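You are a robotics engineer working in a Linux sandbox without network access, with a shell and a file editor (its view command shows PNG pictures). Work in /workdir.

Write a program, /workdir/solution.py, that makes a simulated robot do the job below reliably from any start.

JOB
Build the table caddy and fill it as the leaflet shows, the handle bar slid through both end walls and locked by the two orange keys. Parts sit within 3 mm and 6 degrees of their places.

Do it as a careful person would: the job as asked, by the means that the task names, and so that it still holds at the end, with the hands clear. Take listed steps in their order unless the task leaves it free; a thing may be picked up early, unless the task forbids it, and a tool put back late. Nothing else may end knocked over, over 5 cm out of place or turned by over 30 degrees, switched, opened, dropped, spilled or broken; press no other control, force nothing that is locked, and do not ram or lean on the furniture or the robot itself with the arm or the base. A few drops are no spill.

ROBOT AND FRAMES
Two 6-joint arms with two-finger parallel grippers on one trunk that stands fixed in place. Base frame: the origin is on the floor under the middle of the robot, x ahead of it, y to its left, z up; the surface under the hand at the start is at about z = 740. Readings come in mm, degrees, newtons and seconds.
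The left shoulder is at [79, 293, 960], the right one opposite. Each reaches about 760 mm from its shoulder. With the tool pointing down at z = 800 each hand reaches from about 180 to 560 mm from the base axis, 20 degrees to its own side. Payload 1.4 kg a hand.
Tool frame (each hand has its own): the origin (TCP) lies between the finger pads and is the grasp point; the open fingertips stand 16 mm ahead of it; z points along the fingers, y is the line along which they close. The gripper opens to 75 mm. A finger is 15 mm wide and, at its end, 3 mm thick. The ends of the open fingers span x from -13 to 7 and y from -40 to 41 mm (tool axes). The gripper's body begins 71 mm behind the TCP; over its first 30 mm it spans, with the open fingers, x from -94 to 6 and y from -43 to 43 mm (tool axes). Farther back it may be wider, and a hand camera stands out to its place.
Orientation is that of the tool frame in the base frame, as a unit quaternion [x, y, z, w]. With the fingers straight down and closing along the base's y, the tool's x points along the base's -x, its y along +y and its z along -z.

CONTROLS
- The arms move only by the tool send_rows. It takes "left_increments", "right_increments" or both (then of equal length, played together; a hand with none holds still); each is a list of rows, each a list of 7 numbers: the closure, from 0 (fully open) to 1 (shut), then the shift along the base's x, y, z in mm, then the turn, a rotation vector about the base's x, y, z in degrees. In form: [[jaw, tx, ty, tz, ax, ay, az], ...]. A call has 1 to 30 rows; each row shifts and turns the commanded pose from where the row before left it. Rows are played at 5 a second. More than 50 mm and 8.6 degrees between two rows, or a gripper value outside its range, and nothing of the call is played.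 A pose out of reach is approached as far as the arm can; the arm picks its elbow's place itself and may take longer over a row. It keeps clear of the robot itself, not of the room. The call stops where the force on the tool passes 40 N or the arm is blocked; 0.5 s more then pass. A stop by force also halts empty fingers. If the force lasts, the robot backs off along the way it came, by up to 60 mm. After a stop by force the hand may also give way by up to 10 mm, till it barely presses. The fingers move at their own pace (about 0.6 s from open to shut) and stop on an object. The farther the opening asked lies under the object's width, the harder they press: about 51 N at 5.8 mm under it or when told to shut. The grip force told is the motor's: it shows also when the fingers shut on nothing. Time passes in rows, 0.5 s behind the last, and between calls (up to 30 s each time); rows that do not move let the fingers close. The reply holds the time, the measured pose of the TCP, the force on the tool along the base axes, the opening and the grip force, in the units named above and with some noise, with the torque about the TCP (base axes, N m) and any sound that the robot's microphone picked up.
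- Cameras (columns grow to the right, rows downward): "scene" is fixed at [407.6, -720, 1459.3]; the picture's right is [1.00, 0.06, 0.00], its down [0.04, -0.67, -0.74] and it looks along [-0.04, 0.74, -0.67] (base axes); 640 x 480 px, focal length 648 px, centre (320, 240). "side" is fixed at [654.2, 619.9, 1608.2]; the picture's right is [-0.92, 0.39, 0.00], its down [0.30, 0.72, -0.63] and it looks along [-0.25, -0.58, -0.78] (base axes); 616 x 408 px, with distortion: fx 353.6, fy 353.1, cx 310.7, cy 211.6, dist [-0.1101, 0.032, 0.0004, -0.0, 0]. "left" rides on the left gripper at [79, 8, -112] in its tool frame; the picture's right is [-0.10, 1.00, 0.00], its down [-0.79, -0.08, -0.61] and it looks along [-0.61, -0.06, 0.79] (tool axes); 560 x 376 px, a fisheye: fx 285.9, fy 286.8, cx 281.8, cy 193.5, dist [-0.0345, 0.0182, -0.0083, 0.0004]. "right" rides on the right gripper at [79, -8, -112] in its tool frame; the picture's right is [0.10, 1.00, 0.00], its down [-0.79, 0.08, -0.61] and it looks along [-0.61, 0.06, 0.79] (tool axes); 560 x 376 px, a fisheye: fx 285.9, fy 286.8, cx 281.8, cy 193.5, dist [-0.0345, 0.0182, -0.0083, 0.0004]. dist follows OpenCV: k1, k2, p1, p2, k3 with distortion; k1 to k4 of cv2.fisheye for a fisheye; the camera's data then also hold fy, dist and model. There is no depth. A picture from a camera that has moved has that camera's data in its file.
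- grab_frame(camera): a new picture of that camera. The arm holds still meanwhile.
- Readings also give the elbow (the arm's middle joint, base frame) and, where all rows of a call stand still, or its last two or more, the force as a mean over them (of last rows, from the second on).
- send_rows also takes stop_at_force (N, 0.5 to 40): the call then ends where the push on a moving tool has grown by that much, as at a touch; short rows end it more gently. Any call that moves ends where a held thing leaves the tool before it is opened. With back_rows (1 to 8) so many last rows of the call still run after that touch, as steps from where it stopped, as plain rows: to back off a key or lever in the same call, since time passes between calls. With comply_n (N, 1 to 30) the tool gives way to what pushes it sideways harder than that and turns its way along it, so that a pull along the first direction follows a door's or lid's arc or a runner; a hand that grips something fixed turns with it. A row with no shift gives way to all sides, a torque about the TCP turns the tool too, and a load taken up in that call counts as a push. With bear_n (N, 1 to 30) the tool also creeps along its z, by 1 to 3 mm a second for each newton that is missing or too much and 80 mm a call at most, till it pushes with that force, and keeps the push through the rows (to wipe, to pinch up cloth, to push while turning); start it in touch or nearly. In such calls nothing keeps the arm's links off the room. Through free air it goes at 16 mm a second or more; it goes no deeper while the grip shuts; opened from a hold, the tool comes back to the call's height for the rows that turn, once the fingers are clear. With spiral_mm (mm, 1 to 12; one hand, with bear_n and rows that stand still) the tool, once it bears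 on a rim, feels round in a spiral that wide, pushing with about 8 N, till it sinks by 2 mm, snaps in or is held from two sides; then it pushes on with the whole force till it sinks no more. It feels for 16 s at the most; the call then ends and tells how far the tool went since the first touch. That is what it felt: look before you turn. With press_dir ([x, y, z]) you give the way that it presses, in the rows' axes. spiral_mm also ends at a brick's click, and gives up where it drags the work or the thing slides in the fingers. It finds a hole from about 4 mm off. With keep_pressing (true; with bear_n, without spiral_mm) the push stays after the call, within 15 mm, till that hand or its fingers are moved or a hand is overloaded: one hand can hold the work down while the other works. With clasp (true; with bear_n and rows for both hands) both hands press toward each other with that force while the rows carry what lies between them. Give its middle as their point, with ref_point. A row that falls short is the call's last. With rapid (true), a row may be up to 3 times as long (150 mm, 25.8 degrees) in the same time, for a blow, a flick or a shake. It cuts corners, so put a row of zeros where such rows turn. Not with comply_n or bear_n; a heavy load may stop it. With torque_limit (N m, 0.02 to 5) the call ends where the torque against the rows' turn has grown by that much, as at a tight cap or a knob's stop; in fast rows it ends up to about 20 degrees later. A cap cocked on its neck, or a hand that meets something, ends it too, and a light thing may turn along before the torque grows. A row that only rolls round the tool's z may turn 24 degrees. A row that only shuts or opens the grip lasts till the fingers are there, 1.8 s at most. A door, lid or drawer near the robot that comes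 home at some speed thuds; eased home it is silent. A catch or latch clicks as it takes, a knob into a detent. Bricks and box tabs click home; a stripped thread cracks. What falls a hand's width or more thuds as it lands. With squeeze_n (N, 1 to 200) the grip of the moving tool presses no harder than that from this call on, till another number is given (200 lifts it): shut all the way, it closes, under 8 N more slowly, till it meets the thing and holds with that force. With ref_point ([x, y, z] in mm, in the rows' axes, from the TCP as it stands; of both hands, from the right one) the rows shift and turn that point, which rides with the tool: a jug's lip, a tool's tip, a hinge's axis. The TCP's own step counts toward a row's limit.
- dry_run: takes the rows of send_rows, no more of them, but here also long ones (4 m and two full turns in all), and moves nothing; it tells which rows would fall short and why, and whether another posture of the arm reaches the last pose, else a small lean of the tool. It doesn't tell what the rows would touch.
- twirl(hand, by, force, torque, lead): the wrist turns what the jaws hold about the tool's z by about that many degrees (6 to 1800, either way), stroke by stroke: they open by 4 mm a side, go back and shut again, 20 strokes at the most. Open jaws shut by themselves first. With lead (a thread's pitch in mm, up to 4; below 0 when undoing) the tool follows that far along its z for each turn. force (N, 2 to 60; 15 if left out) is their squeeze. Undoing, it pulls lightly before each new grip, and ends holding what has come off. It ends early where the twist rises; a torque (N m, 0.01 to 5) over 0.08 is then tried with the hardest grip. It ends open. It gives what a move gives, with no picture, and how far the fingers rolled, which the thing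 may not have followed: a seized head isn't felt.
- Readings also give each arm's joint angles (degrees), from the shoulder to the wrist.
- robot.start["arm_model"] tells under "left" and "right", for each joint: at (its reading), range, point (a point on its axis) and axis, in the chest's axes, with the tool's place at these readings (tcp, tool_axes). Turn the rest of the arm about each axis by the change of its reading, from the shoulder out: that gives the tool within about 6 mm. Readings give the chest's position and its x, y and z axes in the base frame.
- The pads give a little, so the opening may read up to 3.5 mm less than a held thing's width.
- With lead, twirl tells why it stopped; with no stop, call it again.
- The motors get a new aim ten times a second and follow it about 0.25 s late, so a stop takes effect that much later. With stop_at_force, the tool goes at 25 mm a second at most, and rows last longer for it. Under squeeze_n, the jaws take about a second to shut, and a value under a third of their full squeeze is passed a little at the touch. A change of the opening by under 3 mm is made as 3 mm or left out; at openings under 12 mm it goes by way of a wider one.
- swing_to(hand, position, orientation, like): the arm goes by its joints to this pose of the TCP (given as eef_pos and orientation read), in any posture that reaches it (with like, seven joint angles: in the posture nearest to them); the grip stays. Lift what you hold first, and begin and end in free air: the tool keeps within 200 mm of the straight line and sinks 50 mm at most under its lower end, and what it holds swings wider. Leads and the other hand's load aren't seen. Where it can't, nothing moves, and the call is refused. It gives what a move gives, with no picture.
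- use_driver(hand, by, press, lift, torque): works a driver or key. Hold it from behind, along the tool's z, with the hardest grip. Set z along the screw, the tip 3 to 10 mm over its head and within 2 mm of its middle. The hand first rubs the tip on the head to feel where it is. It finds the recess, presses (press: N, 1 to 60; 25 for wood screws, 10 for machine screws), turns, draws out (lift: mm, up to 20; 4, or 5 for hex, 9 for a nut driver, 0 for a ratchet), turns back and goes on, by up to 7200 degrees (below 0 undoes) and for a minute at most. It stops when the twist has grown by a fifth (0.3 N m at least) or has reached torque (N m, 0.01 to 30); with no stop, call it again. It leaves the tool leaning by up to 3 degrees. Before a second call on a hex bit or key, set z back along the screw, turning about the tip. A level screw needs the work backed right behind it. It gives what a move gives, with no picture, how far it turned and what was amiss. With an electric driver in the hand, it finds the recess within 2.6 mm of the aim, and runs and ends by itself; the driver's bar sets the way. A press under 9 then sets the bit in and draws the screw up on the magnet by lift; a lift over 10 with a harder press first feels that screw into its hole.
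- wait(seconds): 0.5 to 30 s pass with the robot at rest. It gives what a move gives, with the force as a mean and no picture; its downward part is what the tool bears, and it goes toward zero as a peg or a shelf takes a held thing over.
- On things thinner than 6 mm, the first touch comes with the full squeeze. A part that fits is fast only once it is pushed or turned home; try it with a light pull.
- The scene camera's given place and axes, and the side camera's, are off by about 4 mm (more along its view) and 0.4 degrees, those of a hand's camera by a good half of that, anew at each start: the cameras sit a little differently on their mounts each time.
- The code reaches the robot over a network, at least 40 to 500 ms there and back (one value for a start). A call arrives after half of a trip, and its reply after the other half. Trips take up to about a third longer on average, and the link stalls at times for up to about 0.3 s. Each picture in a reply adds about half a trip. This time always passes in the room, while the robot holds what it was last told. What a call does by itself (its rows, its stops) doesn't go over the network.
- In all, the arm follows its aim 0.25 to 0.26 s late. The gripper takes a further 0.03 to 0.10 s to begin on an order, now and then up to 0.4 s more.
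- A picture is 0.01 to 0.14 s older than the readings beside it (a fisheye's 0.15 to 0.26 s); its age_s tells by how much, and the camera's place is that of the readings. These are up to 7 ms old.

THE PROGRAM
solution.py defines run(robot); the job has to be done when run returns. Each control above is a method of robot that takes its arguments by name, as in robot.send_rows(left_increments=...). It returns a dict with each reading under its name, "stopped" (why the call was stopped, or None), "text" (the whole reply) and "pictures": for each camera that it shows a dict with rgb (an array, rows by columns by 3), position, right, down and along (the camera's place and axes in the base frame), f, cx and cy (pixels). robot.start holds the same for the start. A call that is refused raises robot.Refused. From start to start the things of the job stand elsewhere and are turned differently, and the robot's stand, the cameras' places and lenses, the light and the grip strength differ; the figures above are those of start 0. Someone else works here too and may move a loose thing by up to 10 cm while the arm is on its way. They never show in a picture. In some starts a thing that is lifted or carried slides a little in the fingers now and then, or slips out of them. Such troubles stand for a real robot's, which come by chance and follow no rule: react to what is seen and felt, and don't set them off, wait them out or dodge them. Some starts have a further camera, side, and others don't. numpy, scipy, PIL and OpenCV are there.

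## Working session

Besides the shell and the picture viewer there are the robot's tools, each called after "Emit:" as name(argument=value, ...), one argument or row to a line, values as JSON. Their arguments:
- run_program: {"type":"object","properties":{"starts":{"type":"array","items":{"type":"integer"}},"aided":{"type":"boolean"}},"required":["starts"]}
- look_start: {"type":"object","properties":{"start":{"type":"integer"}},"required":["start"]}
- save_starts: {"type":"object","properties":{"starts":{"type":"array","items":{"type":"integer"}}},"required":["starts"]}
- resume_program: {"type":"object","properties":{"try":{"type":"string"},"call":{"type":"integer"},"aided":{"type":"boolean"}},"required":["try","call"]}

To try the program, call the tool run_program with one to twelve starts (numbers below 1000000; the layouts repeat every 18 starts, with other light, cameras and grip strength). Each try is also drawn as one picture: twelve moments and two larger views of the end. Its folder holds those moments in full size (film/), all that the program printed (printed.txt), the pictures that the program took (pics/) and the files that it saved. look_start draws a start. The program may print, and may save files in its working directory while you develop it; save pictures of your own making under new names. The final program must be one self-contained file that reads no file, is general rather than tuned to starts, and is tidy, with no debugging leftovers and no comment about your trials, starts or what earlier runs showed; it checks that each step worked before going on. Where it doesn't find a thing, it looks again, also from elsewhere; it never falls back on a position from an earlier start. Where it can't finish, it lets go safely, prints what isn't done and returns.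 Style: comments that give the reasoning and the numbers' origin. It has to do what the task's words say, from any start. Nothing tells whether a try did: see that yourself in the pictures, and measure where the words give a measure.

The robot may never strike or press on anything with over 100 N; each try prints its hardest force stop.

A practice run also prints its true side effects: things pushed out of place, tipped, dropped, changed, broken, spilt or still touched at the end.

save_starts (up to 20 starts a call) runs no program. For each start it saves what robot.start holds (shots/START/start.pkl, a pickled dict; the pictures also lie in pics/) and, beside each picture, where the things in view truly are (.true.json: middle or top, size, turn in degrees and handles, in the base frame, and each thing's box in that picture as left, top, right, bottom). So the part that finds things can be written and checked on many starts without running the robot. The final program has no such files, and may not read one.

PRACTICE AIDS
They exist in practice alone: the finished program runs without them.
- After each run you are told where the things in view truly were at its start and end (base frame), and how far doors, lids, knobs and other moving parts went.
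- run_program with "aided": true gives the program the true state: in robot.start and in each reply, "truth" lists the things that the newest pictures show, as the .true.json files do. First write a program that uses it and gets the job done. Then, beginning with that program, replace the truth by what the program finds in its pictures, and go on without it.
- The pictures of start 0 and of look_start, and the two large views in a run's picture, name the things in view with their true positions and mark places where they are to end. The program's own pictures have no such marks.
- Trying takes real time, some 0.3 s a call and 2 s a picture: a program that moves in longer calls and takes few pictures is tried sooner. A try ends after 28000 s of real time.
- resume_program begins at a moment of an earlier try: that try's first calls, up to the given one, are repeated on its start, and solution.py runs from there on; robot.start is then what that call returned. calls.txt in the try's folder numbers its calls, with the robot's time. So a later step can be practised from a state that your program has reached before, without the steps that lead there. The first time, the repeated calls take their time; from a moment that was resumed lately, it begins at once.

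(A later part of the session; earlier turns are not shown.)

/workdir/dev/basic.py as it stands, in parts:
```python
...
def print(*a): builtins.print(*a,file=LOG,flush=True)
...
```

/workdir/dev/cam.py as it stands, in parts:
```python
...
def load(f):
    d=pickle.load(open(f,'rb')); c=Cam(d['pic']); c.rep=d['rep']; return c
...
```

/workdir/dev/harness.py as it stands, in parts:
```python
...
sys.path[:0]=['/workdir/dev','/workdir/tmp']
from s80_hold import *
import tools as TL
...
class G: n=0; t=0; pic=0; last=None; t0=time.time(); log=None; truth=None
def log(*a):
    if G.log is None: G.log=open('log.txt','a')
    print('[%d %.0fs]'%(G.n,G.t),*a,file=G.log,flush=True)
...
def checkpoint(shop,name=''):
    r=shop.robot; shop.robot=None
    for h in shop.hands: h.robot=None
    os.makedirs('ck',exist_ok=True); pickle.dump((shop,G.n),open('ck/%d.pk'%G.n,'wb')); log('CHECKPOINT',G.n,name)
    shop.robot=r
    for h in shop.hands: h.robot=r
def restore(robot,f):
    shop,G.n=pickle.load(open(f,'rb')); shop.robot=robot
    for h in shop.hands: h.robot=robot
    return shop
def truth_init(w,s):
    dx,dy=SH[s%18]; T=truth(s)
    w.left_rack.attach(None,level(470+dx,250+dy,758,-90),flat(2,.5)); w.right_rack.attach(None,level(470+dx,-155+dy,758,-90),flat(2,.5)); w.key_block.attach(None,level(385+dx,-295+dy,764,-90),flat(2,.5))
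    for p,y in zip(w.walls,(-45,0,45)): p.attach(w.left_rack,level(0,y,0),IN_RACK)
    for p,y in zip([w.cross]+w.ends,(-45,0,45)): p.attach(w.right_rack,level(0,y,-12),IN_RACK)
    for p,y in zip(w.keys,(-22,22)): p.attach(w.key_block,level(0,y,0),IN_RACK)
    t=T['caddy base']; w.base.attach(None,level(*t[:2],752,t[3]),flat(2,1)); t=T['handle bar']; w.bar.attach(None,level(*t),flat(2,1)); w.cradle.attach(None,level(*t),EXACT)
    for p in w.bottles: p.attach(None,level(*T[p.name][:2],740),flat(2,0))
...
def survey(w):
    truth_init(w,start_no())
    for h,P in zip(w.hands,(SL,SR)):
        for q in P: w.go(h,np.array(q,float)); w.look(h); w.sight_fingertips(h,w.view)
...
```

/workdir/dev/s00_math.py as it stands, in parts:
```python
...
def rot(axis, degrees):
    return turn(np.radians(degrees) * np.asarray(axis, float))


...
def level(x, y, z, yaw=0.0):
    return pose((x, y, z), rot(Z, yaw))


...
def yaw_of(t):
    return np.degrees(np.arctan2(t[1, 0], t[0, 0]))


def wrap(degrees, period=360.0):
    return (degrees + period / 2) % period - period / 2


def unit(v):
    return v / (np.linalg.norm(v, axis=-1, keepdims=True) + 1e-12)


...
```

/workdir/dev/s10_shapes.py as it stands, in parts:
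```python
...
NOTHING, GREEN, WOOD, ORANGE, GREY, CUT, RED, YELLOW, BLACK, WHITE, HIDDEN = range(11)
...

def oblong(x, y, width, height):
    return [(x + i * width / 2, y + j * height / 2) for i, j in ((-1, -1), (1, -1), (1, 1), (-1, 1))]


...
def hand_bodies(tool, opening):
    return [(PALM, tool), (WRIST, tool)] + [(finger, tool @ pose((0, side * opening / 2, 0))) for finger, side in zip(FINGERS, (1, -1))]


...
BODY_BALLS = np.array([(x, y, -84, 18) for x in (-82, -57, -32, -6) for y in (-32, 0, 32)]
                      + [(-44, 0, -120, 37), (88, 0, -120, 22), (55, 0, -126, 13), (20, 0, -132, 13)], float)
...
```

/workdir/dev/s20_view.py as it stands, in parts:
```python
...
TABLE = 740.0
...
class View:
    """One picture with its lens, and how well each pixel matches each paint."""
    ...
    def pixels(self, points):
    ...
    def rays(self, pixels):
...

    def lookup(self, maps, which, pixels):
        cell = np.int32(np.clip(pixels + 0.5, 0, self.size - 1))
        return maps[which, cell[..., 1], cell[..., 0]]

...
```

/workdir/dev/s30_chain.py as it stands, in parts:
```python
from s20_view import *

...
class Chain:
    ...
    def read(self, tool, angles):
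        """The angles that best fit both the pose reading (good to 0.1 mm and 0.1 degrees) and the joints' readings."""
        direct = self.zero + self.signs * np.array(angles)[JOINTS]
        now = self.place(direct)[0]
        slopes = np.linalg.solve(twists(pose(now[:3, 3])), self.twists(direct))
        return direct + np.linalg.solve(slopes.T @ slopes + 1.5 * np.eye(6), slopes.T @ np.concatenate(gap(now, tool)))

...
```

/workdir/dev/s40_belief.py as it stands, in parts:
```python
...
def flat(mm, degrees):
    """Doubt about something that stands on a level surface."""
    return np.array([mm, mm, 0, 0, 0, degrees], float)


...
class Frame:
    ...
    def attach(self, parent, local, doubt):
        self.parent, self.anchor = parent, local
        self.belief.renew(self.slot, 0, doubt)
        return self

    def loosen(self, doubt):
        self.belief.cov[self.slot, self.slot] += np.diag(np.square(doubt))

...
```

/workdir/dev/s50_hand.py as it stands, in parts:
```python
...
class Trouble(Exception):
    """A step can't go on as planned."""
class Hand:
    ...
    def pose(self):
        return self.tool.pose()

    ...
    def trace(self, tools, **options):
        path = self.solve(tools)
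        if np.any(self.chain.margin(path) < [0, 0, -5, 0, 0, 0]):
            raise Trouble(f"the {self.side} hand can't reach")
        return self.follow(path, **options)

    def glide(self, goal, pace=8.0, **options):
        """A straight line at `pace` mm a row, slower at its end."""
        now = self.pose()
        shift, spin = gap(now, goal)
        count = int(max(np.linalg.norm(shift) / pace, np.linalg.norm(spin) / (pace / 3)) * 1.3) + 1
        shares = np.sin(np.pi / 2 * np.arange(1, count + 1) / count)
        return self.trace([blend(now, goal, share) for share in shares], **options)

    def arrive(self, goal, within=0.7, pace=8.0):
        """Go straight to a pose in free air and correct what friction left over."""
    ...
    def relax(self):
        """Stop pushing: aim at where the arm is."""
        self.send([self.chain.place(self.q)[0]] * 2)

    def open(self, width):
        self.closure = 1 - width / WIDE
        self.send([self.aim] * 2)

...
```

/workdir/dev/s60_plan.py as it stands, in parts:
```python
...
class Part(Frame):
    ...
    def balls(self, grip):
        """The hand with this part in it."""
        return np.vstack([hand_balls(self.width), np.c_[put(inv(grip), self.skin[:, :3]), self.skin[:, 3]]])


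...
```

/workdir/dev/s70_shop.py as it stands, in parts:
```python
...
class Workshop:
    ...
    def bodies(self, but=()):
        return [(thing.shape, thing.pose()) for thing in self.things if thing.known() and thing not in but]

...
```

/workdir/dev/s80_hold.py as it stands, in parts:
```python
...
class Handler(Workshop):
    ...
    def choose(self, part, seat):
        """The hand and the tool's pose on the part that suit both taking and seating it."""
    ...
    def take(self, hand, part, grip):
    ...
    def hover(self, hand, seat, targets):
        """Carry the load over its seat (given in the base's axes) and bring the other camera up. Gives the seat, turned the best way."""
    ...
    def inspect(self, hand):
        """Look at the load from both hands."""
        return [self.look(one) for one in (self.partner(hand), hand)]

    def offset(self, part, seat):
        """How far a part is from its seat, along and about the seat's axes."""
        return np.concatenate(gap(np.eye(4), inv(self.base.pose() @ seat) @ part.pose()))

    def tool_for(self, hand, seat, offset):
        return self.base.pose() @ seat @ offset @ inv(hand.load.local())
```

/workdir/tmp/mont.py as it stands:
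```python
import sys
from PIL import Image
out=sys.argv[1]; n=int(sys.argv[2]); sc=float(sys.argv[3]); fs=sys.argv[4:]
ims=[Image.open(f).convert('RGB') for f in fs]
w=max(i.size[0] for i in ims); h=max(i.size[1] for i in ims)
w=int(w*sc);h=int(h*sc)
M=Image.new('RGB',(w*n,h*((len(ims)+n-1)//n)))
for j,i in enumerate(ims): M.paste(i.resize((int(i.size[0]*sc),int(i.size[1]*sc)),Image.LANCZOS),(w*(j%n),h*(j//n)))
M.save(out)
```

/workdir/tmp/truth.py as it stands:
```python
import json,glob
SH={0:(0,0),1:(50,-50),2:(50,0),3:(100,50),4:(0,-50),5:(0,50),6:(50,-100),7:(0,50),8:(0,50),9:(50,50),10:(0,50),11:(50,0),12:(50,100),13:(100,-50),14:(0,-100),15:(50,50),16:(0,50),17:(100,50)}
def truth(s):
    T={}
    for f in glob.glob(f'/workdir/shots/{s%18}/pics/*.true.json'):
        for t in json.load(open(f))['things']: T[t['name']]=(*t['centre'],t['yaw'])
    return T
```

View /workdir/tmp/a.png

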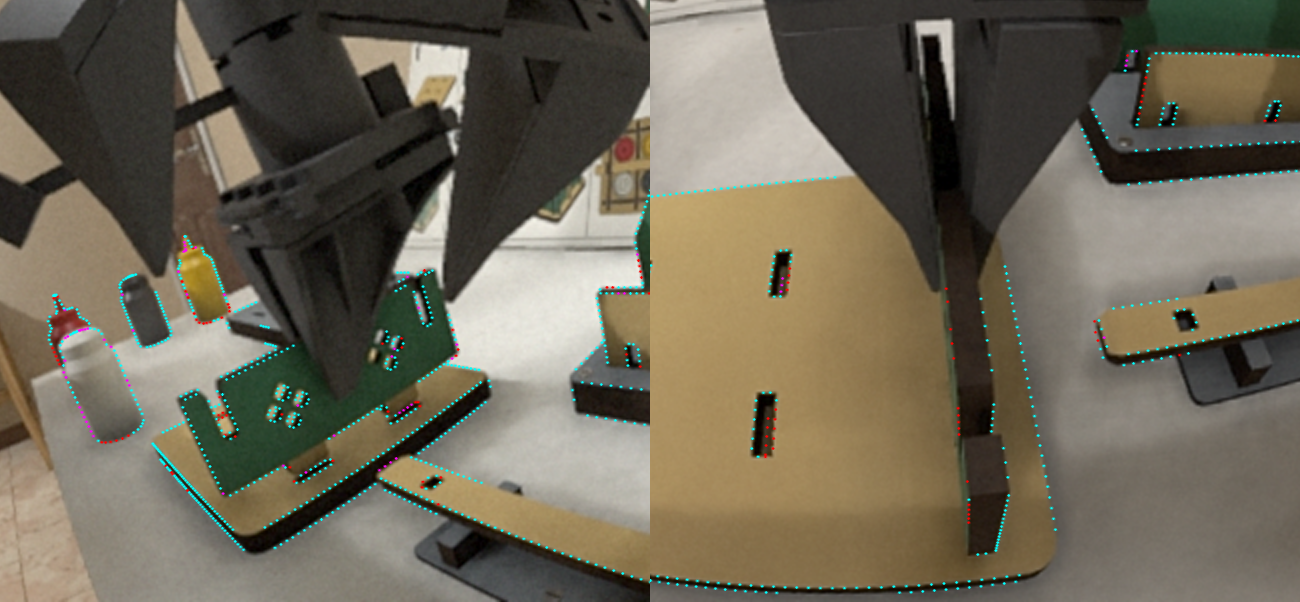

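```bash
cd /workdir
cat > dev/s85_build.py <<'E'
from s80_hold import *

# ---------------------------------------------------------------- the job's steps

SEATED = np.array([0.3, 0.3, 0.5, 0.7, 0.2, 0.2])


class Builder(Handler):
    def pass_gate(self, hand, seat, out, gate, depth=6):
        """Move the load toward its seat past the distance `gate`, at which it may catch on a rim. out: the way back."""
        part = hand.load
        for attempt in range(10):
            hand.arrive(self.tool_for(hand, seat, pose((gate + 4) * out)), 1.0)
            self.inspect(hand)
            hand.arrive(self.tool_for(hand, seat, pose((gate + 4) * out)), 1.0)
            before = self.offset(part, seat)
            hand.trace([self.tool_for(hand, seat, pose(far * out)) for far in np.linspace(gate + 2, gate - depth, 5)], pressed=True)
            self.base.loosen(flat(0.5, 0.3))
            self.note("gate", gate, before, self.offset(part, seat))
            if self.offset(part, seat)[:3] @ out < gate - 2.5:
                return
            self.inspect(hand)
            self.note("   seen", self.offset(part, seat))
        raise Trouble(f"the {part.name} doesn't go in")

    def push_home(self, hand, seat, push=4):
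        part = hand.load
        for _ in range(3):
            hand.glide(self.tool_for(hand, seat, pose(-push * Z)), 4, pressed=True)
            self.base.loosen(flat(0.5, 0.3))
            self.inspect(hand)
            self.note("home", self.offset(part, seat))
            if self.offset(part, seat)[2] < 0.8:
                return
            push += 3
        raise Trouble(f"the {part.name} doesn't go home")

    def release(self, hand, seat):
        part = hand.load
        hand.relax()
        hand.open(part.width + 8)
        hand.load = None
        part.attach(self.base, seat, flat(1.5, 0) if part.round else SEATED)
        part.seated = True
        hand.glide(hand.pose() @ pose((0, 0, -part.standoff)), 6)
        self.base.loosen(flat(0.5, 0.3))

    def fit_part(self, part, seat, gates):
        hand, grip = self.choose(part, self.base.pose() @ seat)
        self.note(part.name, hand.side, grip[:3, 3], grip[:3, 2])
        self.take(hand, part, grip)
        seat = self.hover(hand, seat, [self.base] + [thing for thing in self.things if thing.parent is self.base])
        for gate in gates:
            self.pass_gate(hand, seat, Z, gate)
        self.push_home(hand, seat, 2 if part.round else 4)
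        self.release(hand, seat)
E
sed -i 's/from s80_hold import/from s85_build import/' dev/harness.py
cat >> dev/harness.py <<'E'
def note(self,*a): log(*a,'F',*[G.last[s+'_contact_force'] for s in ('left','right') if s+'_contact_force' in G.last and self.hands[s=='right'].load])
Workshop.note=note
E
cat > solution.py <<'E'
import sys; sys.path.insert(0,'/workdir/dev')
from harness import *
@main
def run(robot):
    w=Builder(robot); survey(w); checkpoint(w,'survey')
    for p,y in zip(w.walls,(-56,0,56)): w.fit_part(p,level(0,y,0),[8.5]); checkpoint(w,p.name)
    w.fit_part(w.cross,level(0,0,0,90),[48,26]); checkpoint(w,'cross')
    for p,xy in zip(w.bottles,((-28,-28),(28,-28),(-28,28),(28,28))): w.fit_part(p,level(*xy,0),[48]); checkpoint(w,p.name)
    for p,x in zip(w.ends,(56,-56)): w.fit_part(p,level(x,0,0,90),[48,26]); checkpoint(w,p.name)
E
```

```text
(no output)
```

Emit:
run_program(
  starts=[4,16],
)

```text
start 4: the program ran to its end; ended at 307 s after 167 calls; force stops 0; side effects: none; picture: runs/019_start4/film.png
truly, at the start (base frame, mm): caddy base middle [339.0, 6.0, 746.0], turned 180.0 degrees; side wall middle [425.0, 200.0, 778.0], turned -90.0 degrees; side wall middle [515.0, 200.0, 778.0], turned -90.0 degrees; tabbed divider middle [470.0, 200.0, 778.0], turned -90.0 degrees; cross divider middle [425.0, -205.0, 770.0], turned -90.0 degrees; end wall middle [470.0, -205.0, 815.0], turned -90.0 degrees; end wall middle [515.0, -205.0, 815.0], turned -90.0 degrees; handle bar middle [325.0, -180.0, 758.0], turned -90.0 degrees; orange key middle [363.0, -345.0, 770.0], turned -90.0 degrees; orange key middle [407.0, -345.0, 770.0], turned -90.0 degrees; salt shaker middle [255.0, 154.0, 780.0], turned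 157.0 degrees; pepper shaker middle [354.0, 388.0, 780.0], turned 112.0 degrees; sauce bottle middle [256.0, 274.0, 791.0], turned 112.0 degrees; mustard bottle middle [429.0, 376.0, 791.0], turned -60.0 degrees; leaflet middle [723.0, 84.0, 873.0], turned -96.0 degrees
truly, at the end (base frame, mm): caddy base middle [339.0, 9.0, 746.0], turned 180.0 degrees; side wall middle [339.0, 65.0, 772.0], turned 0.0 degrees; side wall middle [339.0, -47.0, 772.0], turned 0.0 degrees; tabbed divider middle [339.0, 9.0, 772.0], turned 0.0 degrees; cross divider middle [339.0, 9.0, 776.0], turned -90.0 degrees; end wall middle [474.0, -205.0, 815.0], turned -90.0 degrees; end wall middle [515.0, -205.0, 815.0], turned -90.0 degrees; handle bar middle [325.0, -180.0, 758.0], turned -90.0 degrees; orange key middle [363.0, -345.0, 770.0], turned -90.0 degrees; orange key middle [407.0, -345.0, 770.0], turned -90.0 degrees; salt shaker middle [338.0, 152.0, 781.0], turned 176.0 degrees; pepper shaker middle [354.0, 388.0, 780.0], turned 112.0 degrees; sauce bottle middle [256.0, 274.0, 791.0], turned 112.0 degrees; mustard bottle middle [429.0, 376.0, 791.0], turned -60.0 degrees; leaflet middle [723.0, 84.0, 873.0], turned -96.0 degrees

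start 16: the program ran to its end; ended at 204 s after 146 calls; force stops 0; side effects: cd side1 is still touched; cd handle is still touched; picture: runs/019_start16/film.png
truly, at the start (base frame, mm): caddy base middle [370.0, 70.0, 746.0], turned -174.0 degrees; side wall middle [425.0, 300.0, 778.0], turned -90.0 degrees; side wall middle [515.0, 300.0, 778.0], turned -90.0 degrees; tabbed divider middle [470.0, 300.0, 778.0], turned -90.0 degrees; cross divider middle [425.0, -105.0, 770.0], turned -90.0 degrees; end wall middle [470.0, -105.0, 815.0], turned -90.0 degrees; end wall middle [515.0, -105.0, 815.0], turned -90.0 degrees; handle bar middle [325.0, -80.0, 758.0], turned -90.0 degrees; orange key middle [363.0, -245.0, 770.0], turned -90.0 degrees; orange key middle [407.0, -245.0, 770.0], turned -90.0 degrees; salt shaker middle [248.0, -100.0, 780.0], turned -163.0 degrees; pepper shaker middle [246.0, 223.0, 780.0], turned 130.0 degrees; sauce bottle middle [351.0, 392.0, 791.0], turned 55.0 degrees; mustard bottle middle [500.0, 499.0, 791.0], turned 3.0 degrees; red letter v middle [365.0, -490.0, 783.0], turned -90.0 degrees; red letter i middle [425.0, -490.0, 783.0], turned -90.0 degrees
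truly, at the end (base frame, mm): caddy base middle [369.0, 69.0, 746.0], turned -174.0 degrees; side wall middle [363.0, 125.0, 772.0], turned -174.0 degrees; side wall middle [376.0, 14.0, 775.0], turned -174.0 degrees; tabbed divider middle [369.0, 69.0, 772.0], turned -174.0 degrees; cross divider middle [425.0, -105.0, 770.0], turned -90.0 degrees; end wall middle [470.0, -105.0, 815.0], turned -90.0 degrees; end wall middle [515.0, -105.0, 815.0], turned -90.0 degrees; handle bar middle [324.0, -80.0, 767.0], turned -91.0 degrees; orange key middle [363.0, -245.0, 770.0], turned -90.0 degrees; orange key middle [407.0, -245.0, 770.0], turned -90.0 degrees; salt shaker middle [248.0, -100.0, 780.0], turned -163.0 degrees; pepper shaker middle [246.0, 223.0, 780.0], turned 130.0 degrees; sauce bottle middle [351.0, 392.0, 791.0], turned 55.0 degrees; mustard bottle middle [500.0, 499.0, 791.0], turned 3.0 degrees; leaflet middle [708.0, 125.0, 873.0], turned -81.0 degrees; red letter v middle [365.0, -490.0, 783.0], turned -90.0 degrees
```

```bash
cd /workdir; grep -v "  look" runs/019_start4/log.txt | cut -c1-200 | tail -n 42; grep look runs/019_start4/log.txt | tail -4;  grep -v "  look" runs/019_start16/log.txt | cut -c1-200 | tail -n 22
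```

```text
[18 30s] CHECKPOINT 18 survey
[18 30s] side wall left [ 0.  0. 31.] [ 0.  0. -1.] F
[37 70s] gate 8.5 [-0.12 -0.49 12.1   0.14 -0.14 -0.01] [-1.99  1.18  7.21  0.21  0.09  0.14] F [-0.3, 0.5, 12.1]
[41 74s]    seen [-1.75  1.21  8.55  0.16  0.06  0.21] F
[49 85s] gate 8.5 [ 0.09 -0.48 12.3  -0.06 -0.12  0.18] [-0.91  0.17  2.71 -0.06  0.09  0.09] F [-0.1, 0.2, 0.0]
[54 90s] home [-0.34 -0.02 -0.13  0.01  0.08 -0.18] F
[57 97s] CHECKPOINT 57 side wall
[57 97s] tabbed divider left [ 0.  0. 31.] [ 0.  0. -1.] F
[77 144s] gate 8.5 [ 0.6  -0.35 13.03  0.16 -0.16 -0.03] [-0.37 -0.1   1.84  0.    0.04  0.04] F [-0.6, 0.1, 1.2]
[82 148s] home [-0.38  0.13  0.12  0.    0.06  0.07] F
[85 155s] CHECKPOINT 85 tabbed divider
[85 155s] side wall left [-1.39  0.   30.9 ] [ 0.14  0.   -0.99] F
[110 208s] gate 8.5 [ 0.22 -0.72 13.03 -0.03 -0.03 -0.03] [-2.12  1.48  6.99  0.18  0.14 -0.  ] F [0.2, 0.7, 10.6]
[114 212s]    seen [-1.76  1.15  8.22  0.01  0.08 -0.  ] F
[121 222s] gate 8.5 [ 0.05 -0.15 11.72  0.22 -0.06 -0.03] [-0.31  0.44  4.29 -0.08 -0.11 -0.07] F [-0.6, -0.2, 0.9]
[126 227s] home [-0.18  0.11 -0.29 -0.05  0.02  0.08] F
[129 233s] CHECKPOINT 129 side wall
[129 233s] cross divider right [28.43 -0.   41.66] [-0.64  0.   -0.77] F
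[150 280s] gate 48 [-0.19  0.01 51.44 -0.1   0.03  0.04] [-0.52 -0.41 41.27 -0.15 -0.05  0.05] F [-1.2, -1.6, 0.4]
[156 289s] gate 26 [-0.12 -0.45 29.93 -0.12 -0.2  -0.04] [ 0.25  0.13 20.04  0.28  0.12  0.07] F [-0.1, -0.1, 1.3]
[161 295s] home [-0.47  0.16  0.06  0.06  0.44 -0.21] F
[164 301s] CHECKPOINT 164 cross
[164 301s] salt shaker left [ 0.    0.   82.45] [ 0.  0. -1.] F
[167 307s] Traceback (most recent call last):
  File "/workdir/dev/harness.py", line 60, in run
    try: body(Proxy(robot))
         ~~~~^^^^^^^^^^^^^^
  File "solution.py", line 8, in run
    for p,xy in zip(w.bottles,((-28,-28),(28,-28),(-28,28),(28,28))): w.fit_part(p,level(*xy,0),[48]); checkpoint(w,p.name)
                                                                      ~~~~~~~~~~^^^^^^^^^^^^^^^^^^^^^
  File "/workdir/dev/s85_build.py", line 51, in fit_part
    self.take(hand, part, grip)
    ~~~~~~~~~^^^^^^^^^^^^^^^^^^
  File "/workdir/dev/s80_hold.py", line 40, in take
    raise Trouble(f"the {part.name} isn't where it was")
s50_hand.Trouble: the salt shaker isn't where it was

[167 307s] real 356 s
[155 286s]   look r leftra:97 base:95 sidewa:76 tabbed:94 sidewa:84 crossd:70 saltsh:55 mustar:60
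[159 293s]   look l keyblo:100 base:99 sidewa:90 tabbed:91 sidewa:89 crossd:78 endwal:0 endwal:83 saltsh:100 key:47 key:76
[161 295s]   look r leftra:100 base:96 sidewa:70 tabbed:78 sidewa:78 saltsh:92 mustar:100 handle:66
[167 307s]   look l leftra:97 base:100 sidewa:71 tabbed:66 crossd:78 saltsh:5
[99 140s] side wall left [ 1.39 -0.   30.9 ] [-0.14  0.   -0.99] F
[121 181s] gate 8.5 [ 0.14  0.1  11.67 -0.07 -0.13 -0.02] [ 1.17 -1.82  7.61 -0.25 -0.15  0.06] F [0.2, -1.2, 12.6]
[125 183s]    seen [ 1.38 -1.01  8.15 -0.11 -0.06 -0.05] F
[131 190s] gate 8.5 [-0.3   0.31 12.41 -0.19 -0.03 -0.01] [ 0.59 -0.03  5.39  0.04  0.09 -0.26] F [-3.5, 2.2, 4.1]
[136 194s] home [-0.23 -0.12  4.33  0.44 -0.44  0.08] F
[141 199s] home [-1.14 -0.05  2.95  0.48 -0.29  0.1 ] F
[146 204s] home [-1.17  0.05  2.66  0.27 -0.1  -0.03] F
[146 204s] Traceback (most recent call last):
  File "/workdir/dev/harness.py", line 60, in run
    try: body(Proxy(robot))
         ~~~~^^^^^^^^^^^^^^
  File "solution.py", line 6, in run
    for p,y in zip(w.walls,(-56,0,56)): w.fit_part(p,level(0,y,0),[8.5]); checkpoint(w,p.name)
                                        ~~~~~~~~~~^^^^^^^^^^^^^^^^^^^^^^
  File "/workdir/dev/s85_build.py", line 55, in fit_part
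    self.push_home(hand, seat, 2 if part.round else 4)
    ~~~~~~~~~~~~~~^^^^^^^^^^^^^^^^^^^^^^^^^^^^^^^^^^^^
  File "/workdir/dev/s85_build.py", line 36, in push_home
    raise Trouble(f"the {part.name} doesn't go home")
s50_hand.Trouble: the side wall doesn't go home

[146 204s] real 258 s
```

View /workdir/runs/019_start4/film.png

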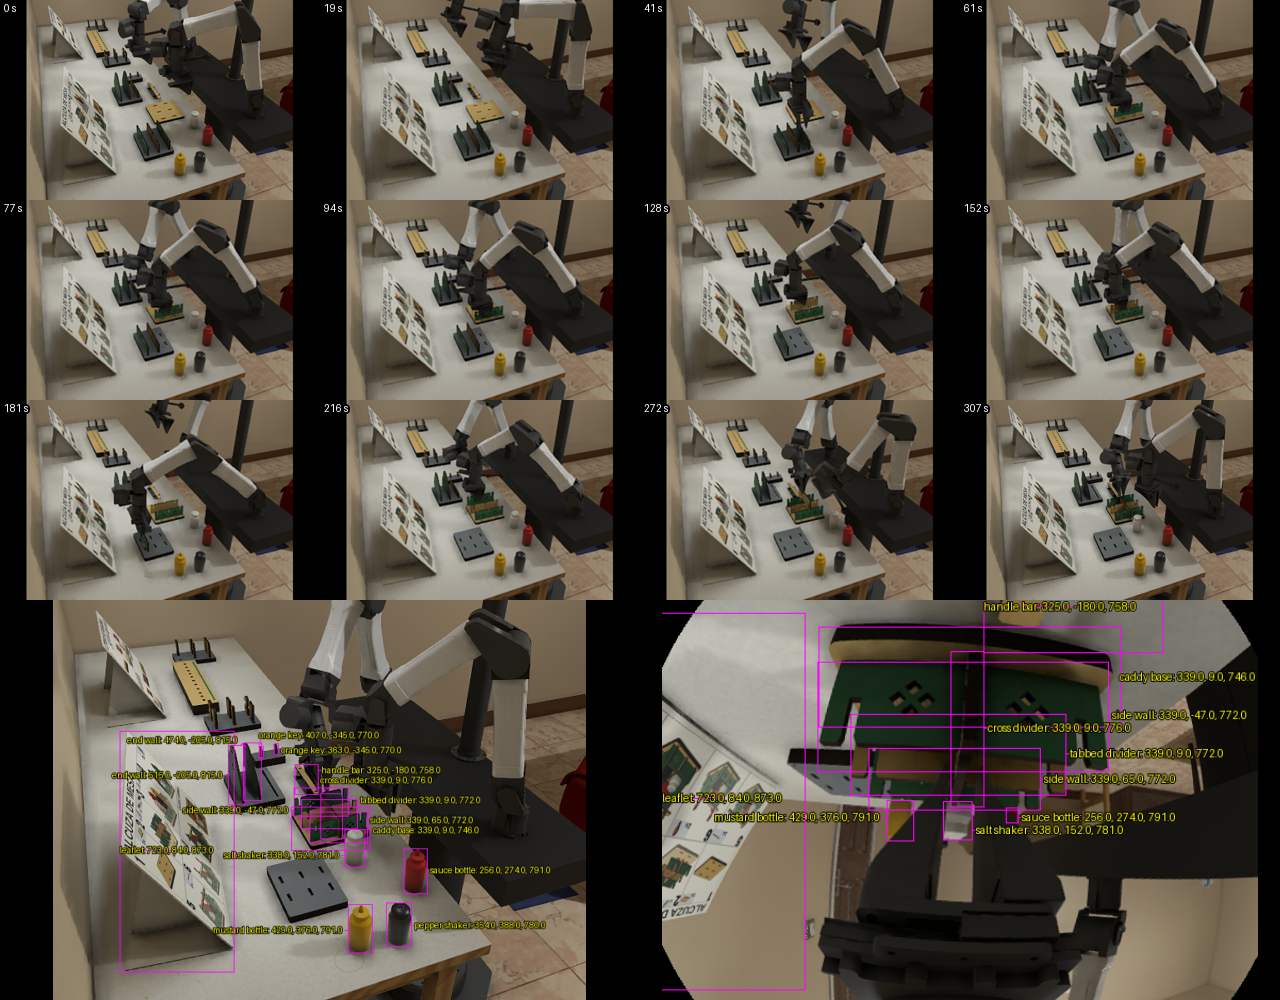

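```bash
cd /workdir; ls runs/019_start4/ov | tail -16 | tr '\n' ' '; tail -5 runs/019_start4/calls.txt; python tmp/mont.py tmp/a.png 3 0.5 runs/019_start4/ov/{133,138,159,161,167}.png runs/019_start16/ov/146.png
```

```text
106.png 112.png 114.png 118.png 120.png 124.png 126.png 132.png 137.png 145.png 147.png 153.png 155.png 159.png 161.png 167.png 163 298.7 s send_rows
164 301.1 s send_rows
165 305.4 s send_rows
166 306.7 s wait
167 307.0 s grab_frameTraceback (most recent call last):
  File "/workdir/tmp/mont.py", line 4, in <module>
    ims=[Image.open(f).convert('RGB') for f in fs]
         ~~~~~~~~~~^^^
    fp = builtins.open(filename, "rb")
FileNotFoundError: [Errno 2] No such file or directory: 'runs/019_start4/ov/133.png'
```

```bash
cd /workdir; python tmp/mont.py tmp/a.png 3 0.5 runs/019_start4/ov/{132,137,159,161,167}.png runs/019_start16/ov/146.png
```

```text
(no output)
```

View /workdir/tmp/a.png

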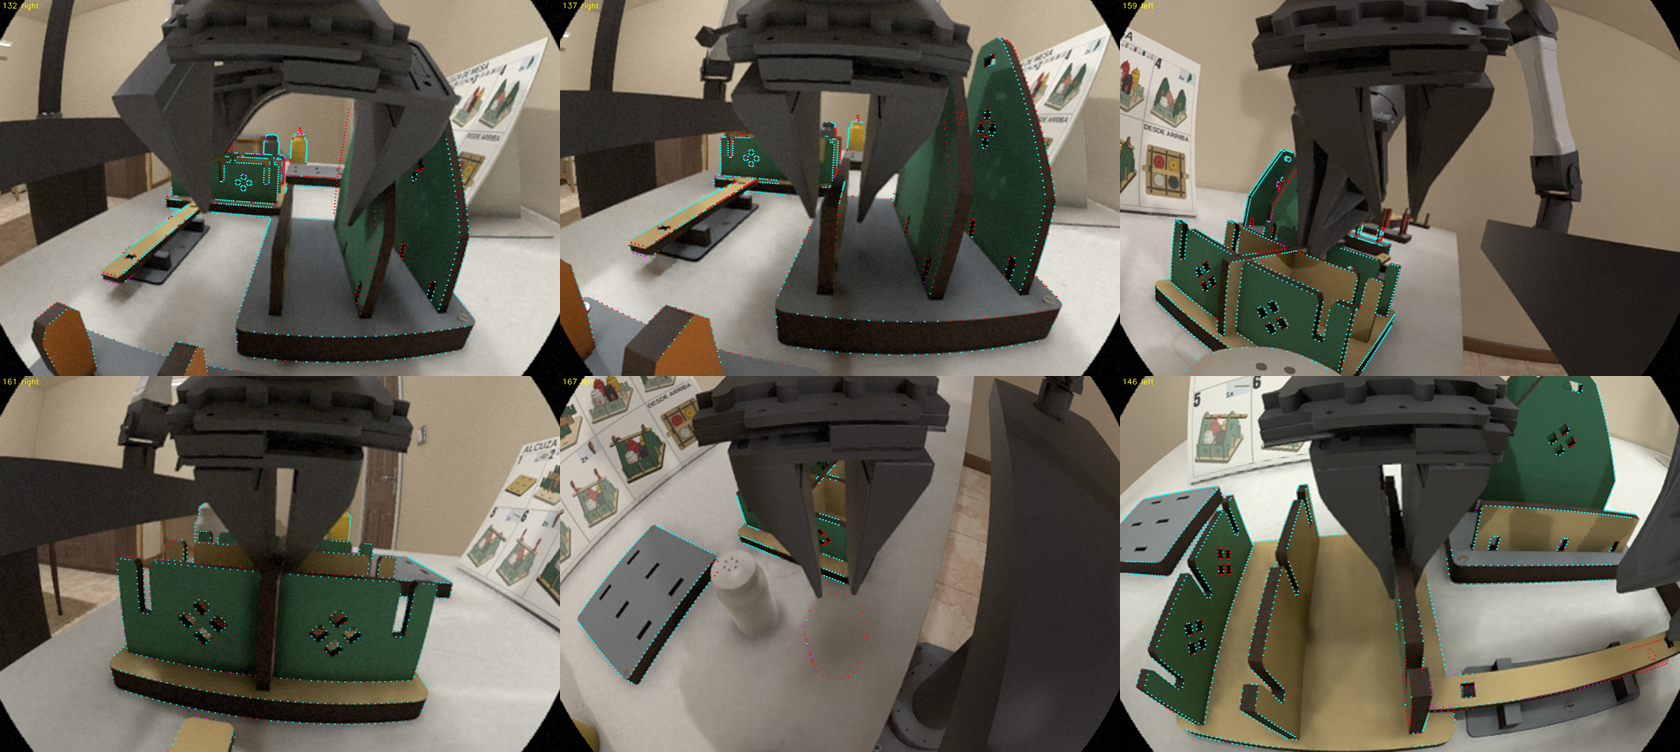

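```bash
cd /workdir; export OMP_NUM_THREADS=1
python - <<'E'
f='/workdir/dev/s10_shapes.py'; s=open(f).read()
s=s.replace('''def oblong(x, y, width, height):''','''class Balls(Shape):
    """An arm, as far as it hides things."""

    def __init__(self, centres, radii):
        self.centres, self.radii = centres, radii

    def cast(self, eye, rays):
        along = rays @ (self.centres - eye).T
        inside = self.radii ** 2 - np.sum((self.centres - eye) ** 2, 1) + along ** 2
        enter = along - np.sqrt(np.maximum(inside, 0))
        far = np.where((inside > 0) & (enter > 0), enter, np.inf).min(1)
        return far, np.where(np.isfinite(far), HIDDEN, NOTHING)


def oblong(x, y, width, height):''')
open(f,'w').write(s)
f='/workdir/dev/s20_view.py'; s=open(f).read()
s=s.replace('''    def lookup(self, maps, which, pixels):''','''    def prepare_search(self, robot):
        """Mark what the robot's bodies leave in sight, and how clearly each pixel lies on an edge, and of which direction."""
        grid = np.stack(np.meshgrid(*(np.arange(1.5, size, 4) for size in self.size)), -1)
        clear = np.isinf(self.cast(robot, self.rays(grid.reshape(-1, 2)))[0]).reshape(grid.shape[:2]) & self.inside(grid, 1)
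        self.clear = cv2.resize(cv2.erode(np.uint8(clear), np.ones((3, 3))), tuple(self.size.tolist()), interpolation=cv2.INTER_NEAREST)[None]
        smooth = cv2.GaussianBlur(self.image, (0, 0), 1.0)
        dx, dy = (cv2.Sobel(smooth, cv2.CV_32F, *order) / 8 for order in ((1, 0), (0, 1)))
        power = np.mean(dx * dx + dy * dy, 2)
        power += 6 * np.percentile(power[self.clear[0] > 0], 25) + 0.002 ** 2   # an edge has to stand out of the grain
        self.grain = np.array([cv2.GaussianBlur(np.mean(part, 2) / power, (0, 0), 0.8) for part in (dx * dx - dy * dy, 2 * dx * dy)])

    def sees(self, pixels):
        return self.lookup(self.clear, 0, pixels) * self.inside(pixels, 1)

    def edge_evidence(self, points, along):
        """From -1 to 1: whether an edge runs through each point in that direction; and whether the point is in sight."""
        at = self.pixels(points)
        u, v = np.moveaxis(unit(self.pixels(points + along) - at), -1, 0)
        return self.lookup(self.grain, 0, at) * (v * v - u * u) - self.lookup(self.grain, 1, at) * 2 * u * v, self.sees(at)

    def lookup(self, maps, which, pixels):''')
open(f,'w').write(s)
E
cat > dev/s25_find.py <<'E'
from s20_view import *

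# ---------------------------------------------------------------- searching the table

CELL = 2.5
AREA = np.stack(np.meshgrid(np.arange(170, 780, CELL), np.arange(-480, 660, CELL), indexing="ij"), -1)   # all that the arms reach


def peaks(score, count, apart):
    """Indices of the highest cells that lie at least `apart` cells from each other."""
    score, found = score.copy(), []
    for _ in range(count):
        i, j = np.unravel_index(np.argmax(score), score.shape)
        found.append((i, j))
        score[max(i - apart, 0):i + apart + 1, max(j - apart, 0):j + apart + 1] = -np.inf
    return found


def plate_guesses(views, shape, height, allowed, count):
    """Poses at which a level plate's outline has its paint inside and not around it, best first."""
    points = np.dstack([AREA, np.full(AREA.shape[:2], height + shape.high)])
    total, weight = np.zeros((2,) + AREA.shape[:2], np.float32)
    for view in views:
        at = view.pixels(points)
        total += view.sees(at) * (view.lookup(view.match, shape.paint, at) - 0.3)
        weight += view.sees(at)
    evidence, yaws, scores = total / (weight + 0.3), np.arange(-90, 90, 5.0), []
    size = int(np.linalg.norm(shape.box[1, :2]) / CELL) + 7
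    for yaw in yaws:
        inner = np.zeros((2 * size + 1,) * 2, np.uint8)
        cv2.fillPoly(inner, [np.int32(np.round(shape.loops[0] @ rot(Z, yaw)[:2, :2].T / CELL + size))[:, ::-1]], 1)
        band = cv2.dilate(inner, cv2.getStructuringElement(cv2.MORPH_ELLIPSE, (11, 11))) - inner
        scores.append(cv2.filter2D(evidence, -1, np.float32(inner / inner.sum() - 0.8 * band / band.sum()), borderType=cv2.BORDER_CONSTANT))
    best, which = np.where(allowed, np.max(scores, 0), -1), np.argmax(scores, 0)
    return [level(*AREA[cell], height, yaws[which[cell]]) for cell in peaks(best, count, size // 3) if best[cell] > 0.12]


def bottle_scores(views, shape, spots, hiding):
    """How much each spot looks like this bottle's place: edges along its outline and its paint within, over all views."""
    (radius, low), (_, high) = shape.profiles[0][1:3]
    cap = shape.profiles[1][1]
    # (radius, height, angle from the side that faces the camera, whether the edge runs upright)
    marks = np.array([(radius, z, side * 90, 1) for z in np.linspace(10, high - 4, 6) for side in (1, -1)]
                     + [(radius, low, angle, 0) for angle in (-60, -35, -12, 12, 35, 60)]
                     + [(*cap, angle, 0) for angle in (-160, -125, -50, 0, 50, 125, 160)]
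                     + [(*shape.profiles[1][0], angle, 0) for angle in (-45, 0, 45)])
    feet = np.c_[spots, np.full(len(spots), TABLE)]
    total, weight = np.zeros((2, len(spots)))
    for view in views:
        toward = view.pose[:3, 3] - feet
        angle = np.arctan2(toward[:, 1:2], toward[:, :1]) + np.radians(marks[:, 2])
        outward = np.stack([np.cos(angle), np.sin(angle), 0 * angle], -1)
        edge, seen = view.edge_evidence(feet[:, None] + marks[:, :1] * outward + marks[:, 1:2] * Z,
                                        np.where(marks[:, 3:] > 0, Z, np.cross(Z, outward)))
        core = feet[:, None] + np.array([(0, 0, 14), (0, 0, 55), (0, 0, cap[1] - 3), (11, 0, 35), (-11, 0, 35), (0, 11, 35), (0, -11, 35)])
        at = view.pixels(core)
        paint = np.sum(view.lookup(view.match, shape.paint, at) * view.sees(at), 1) / np.maximum(view.sees(at).sum(1), 1)
        share = seen.mean(1) * np.minimum(1, 1.5 * view.focal[0] / np.linalg.norm(toward, axis=1))
        share *= view.cast(hiding, unit(40 * Z - toward))[0] > np.linalg.norm(toward, axis=1)
        total += share * paint ** 2 * (np.sum(edge * seen, 1) / np.maximum(seen.sum(1), 1) + 0.25 * (shape.paint != WHITE))
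        weight += share
    return total / (weight + 0.5)


def bottle_guesses(views, shape, allowed, hiding, count):
    coarse = allowed & ((np.indices(allowed.shape).sum(0) % 2) == 0)
    scores = np.zeros(allowed.shape)
    scores[coarse] = bottle_scores(views, shape, AREA[coarse], hiding)
    return [(scores[cell], level(*AREA[cell], TABLE)) for cell in peaks(scores, count, 12)]


def table_front(views, before):
    """The x of the table's near edge: the line along y, at the table's height, on which all views show an edge."""
    xs = np.arange(130, before, 1.5)
    points = np.stack(np.meshgrid(xs, np.arange(-250, 400, 6.0), TABLE, indexing="ij"), -1)[:, :, 0]
    found = [view.edge_evidence(points, Y) for view in views]
    score = sum(np.sum(edge * seen, 1) for edge, seen in found) / (sum(seen.sum(1) for _, seen in found) + 40)
    return xs[np.argmax(score)], score.max()
E
sed -i 's/from s20_view import/from s25_find import/' dev/s30_chain.py
cat > tmp/fd.py <<'E'
import sys; sys.path.insert(0,'dev')
from harness import *
class R: pass
def robot_bodies(w): return [b for h in w.hands for b in hand_bodies(h.pose(),h.opening)+[(Balls(*(lambda c,r:(c[0],r))(*h.balls(h.q,BODY_BALLS[-3:]))),np.eye(4))]]
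def views_of(s):
    d=pickle.load(open(f'runs/009_start{s}/survey.pk','rb')); r=R(); r.start=d['start']; w=Workshop(r); truth_init(w,s); V=[]; S=None
    for x in d['views'][::-1]:
        for h in w.hands: h.read(x['rep'])
        v=View(x['pic'])
        if x['cam']=='scene': S=v
        else: w.belief.fit(v,w.hands[x['cam']=='right'].camera,w.things,w.occluders); V.append(v)
        v.prepare_search(robot_bodies(w))
    return w,S,V
if __name__=='__main__':
  for s in map(int,sys.argv[1:]):
    w,S,V=views_of(s); A=np.ones(AREA.shape[:2],bool); V=[V[i] for i in (0,1,2,3,6,7)]
    for name,vs in (('scene',[S]),('hands',V)):
        o=[]; t0=time.time()
        for t,z in ((w.left_rack,758),(w.right_rack,758),(w.key_block,764),(w.base,752),(w.bar,758)):
            g=plate_guesses(vs,t.shape,z,A,4); d=[np.linalg.norm(p[:2,3]-t.pose()[:2,3]) for p in g]; i=int(np.argmin(d)) if d else -1
            o.append('%s #%d/%d %.0fmm %.0fd'%(t.name[:5],i,len(g),d[i],wrap(yaw_of(g[i])-yaw_of(t.pose()),180)) if d else t.name+' NONE')
        print(s,name,'%.1fs'%(time.time()-t0),' | '.join(o))
    o=[]; t0=time.time(); hid=w.bodies(w.bottles)
    A=(AREA[...,0]<700)&(AREA[...,1]>-350)&(AREA[...,1]<600)&(AREA[...,0]>200)
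    for t in w.bottles:
        g=bottle_guesses(V+[S],t.shape,A,hid,3); o.append(t.name[:4]+' '+' '.join('%.2f@%.0f'%(sc,np.linalg.norm(p[:2,3]-t.pose()[:2,3])) for sc,p in g))
    print(s,'%.1fs'%(time.time()-t0),' | '.join(o),'front',table_front(V+[S],310+SH[s][0]),SH[s][0])
E
python tmp/fd.py 0 1 2 3 4 > tmp/o1 2>&1 & python tmp/fd.py 5 6 7 8 > tmp/o2 2>&1; wait; cat tmp/o1 tmp/o2
```

```text
0 scene 1.1s left  #1/4 17mm -0d | right #0/4 6mm 0d | key b #0/4 3mm 0d | base #0/4 3mm 3d | handl #0/4 6mm -0d
0 hands 1.6s left  #1/4 217mm -0d | right #3/4 123mm -40d | key b #0/4 0mm 0d | base #0/4 2mm -2d | handl #0/4 2mm -0d
0 13.9s salt 0.41@1 0.21@691 0.19@691 | pepp 0.71@3 0.38@89 0.32@143 | sauc 0.68@3 0.17@31 0.08@39 | must 0.69@4 0.18@31 0.10@43 front (np.float64(196.0), np.float64(0.695558667091158)) 0
1 scene 1.1s left  #3/4 360mm 80d | right #2/4 752mm 80d | key b #1/4 33mm -0d | base #3/4 16mm 0d | handl #0/4 645mm -88d
1 hands 1.5s left  #2/4 293mm -0d | right #2/4 538mm 0d | key b #0/4 3mm -0d | base #0/4 2mm 0d | handl #0/4 5mm 2d
1 13.5s salt 0.45@2 0.21@152 0.18@108 | pepp 0.65@3 0.19@212 0.18@37 | sauc 0.91@2 0.12@38 0.12@37 | must 0.64@3 0.15@31 0.11@39 front (np.float64(247.0), np.float64(0.8302650691687059)) 50
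2 scene 1.1s left  #1/4 23mm -0d | right #1/4 401mm 0d | key b #0/4 2mm 0d | base #0/4 5mm 0d | handl #1/4 7mm -0d
2 hands 1.6s left  #3/4 207mm -0d | right #1/4 13mm 0d | key b #0/4 2mm 0d | base #0/4 3mm 0d | handl #0/4 5mm -0d
2 12.6s salt 0.38@1 0.20@406 0.20@335 | pepp 0.53@3 0.20@107 0.19@148 | sauc 0.85@1 0.13@39 0.11@34 | must 0.78@2 0.11@37 0.08@32 front (np.float64(247.0), np.float64(0.7969304833398662)) 50
3 scene 1.0s left  #0/4 15mm -0d | right #1/4 15mm 0d | key b #0/4 6mm 0d | base #0/4 14mm -1d | handl #0/4 11mm -0d
3 hands 1.4s left  #0/4 341mm -0d | right #3/4 340mm 0d | key b #0/4 4mm 0d | base #0/4 3mm -1d | handl #0/4 3mm -0d
3 11.8s salt 0.57@3 0.19@298 0.17@379 | pepp 0.71@1 0.33@303 0.31@275 | sauc 0.71@3 0.17@34 0.16@35 | must 0.90@2 0.13@35 0.13@36 front (np.float64(296.5), np.float64(0.8898243976427856)) 100
4 scene 1.0s left  #0/4 16mm -0d | right #1/4 18mm 0d | key b #0/4 22mm 0d | base #0/4 13mm -90d | handl #0/4 17mm -0d
4 hands 1.4s left  #3/4 62mm -0d | right #1/4 20mm 0d | key b #0/4 4mm 0d | base #0/4 2mm -90d | handl #0/4 3mm -0d
4 11.5s salt 0.36@0 0.17@424 0.17@271 | pepp 0.81@1 0.30@193 0.26@584 | sauc 0.66@2 0.15@34 0.12@37 | must 0.85@1 0.18@37 0.14@37 front (np.float64(196.0), np.float64(0.5607942917544875)) 0
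5 scene 1.2s left  #0/4 11mm -0d | right #0/4 13mm 0d | key b #0/4 16mm 0d | base #0/4 10mm 2d | handl #0/4 13mm -0d
5 hands 1.6s left  #1/4 229mm 90d | right #3/4 452mm 0d | key b #0/4 3mm 0d | base #0/4 3mm 2d | handl #0/4 2mm -0d
5 13.8s salt 0.42@2 0.20@364 0.19@149 | pepp 0.70@8 0.31@497 0.24@498 | sauc 0.90@3 0.17@36 0.13@38 | must 0.76@3 0.13@38 0.09@51 front (np.float64(196.0), np.float64(0.5741371520804103)) 0
6 scene 1.1s left  #1/4 320mm -25d | right #1/4 733mm 90d | key b #0/4 16mm -0d | base #0/4 12mm -89d | handl #0/4 17mm -0d
6 hands 1.5s left  #1/4 304mm -0d | right #1/4 579mm -0d | key b #0/4 5mm -0d | base #0/4 2mm -89d | handl #0/4 8mm -0d
6 13.3s salt 0.48@2 0.25@293 0.24@261 | pepp 0.75@1 0.20@32 0.18@310 | sauc 0.86@2 0.13@41 0.12@36 | must 0.81@3 0.14@34 0.14@34 front (np.float64(245.5), np.float64(0.8147923677607082)) 50
7 scene 1.1s left  #1/4 12mm -0d | right #0/4 16mm 0d | key b #3/4 14mm 5d | base #0/4 11mm -1d | handl #0/4 15mm -0d
7 hands 1.6s left  #2/4 242mm -0d | right #2/4 443mm 0d | key b #0/4 3mm 0d | base #0/4 3mm -1d | handl #0/4 3mm -0d
7 12.6s salt 0.35@3 0.20@509 0.19@506 | pepp 0.63@2 0.31@326 0.28@314 | sauc 0.84@1 0.13@33 0.12@36 | must 0.70@1 0.17@35 0.16@32 front (np.float64(196.0), np.float64(0.5876996118097975)) 0
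8 scene 1.0s left  #0/4 18mm -0d | right #0/4 406mm 0d | key b #0/4 3mm 0d | base #0/4 4mm -89d | handl #2/4 3mm -0d
8 hands 1.4s left  #0/4 215mm -0d | right #3/4 127mm -40d | key b #0/4 0mm 0d | base #0/4 3mm -89d | handl #0/4 2mm -0d
8 11.6s salt 0.42@3 0.24@458 0.21@468 | pepp 0.76@2 0.26@213 0.24@184 | sauc 0.71@3 0.12@31 0.08@37 | must 0.79@1 0.13@32 0.11@36 front (np.float64(194.5), np.float64(0.7815189765842607)) 0
```

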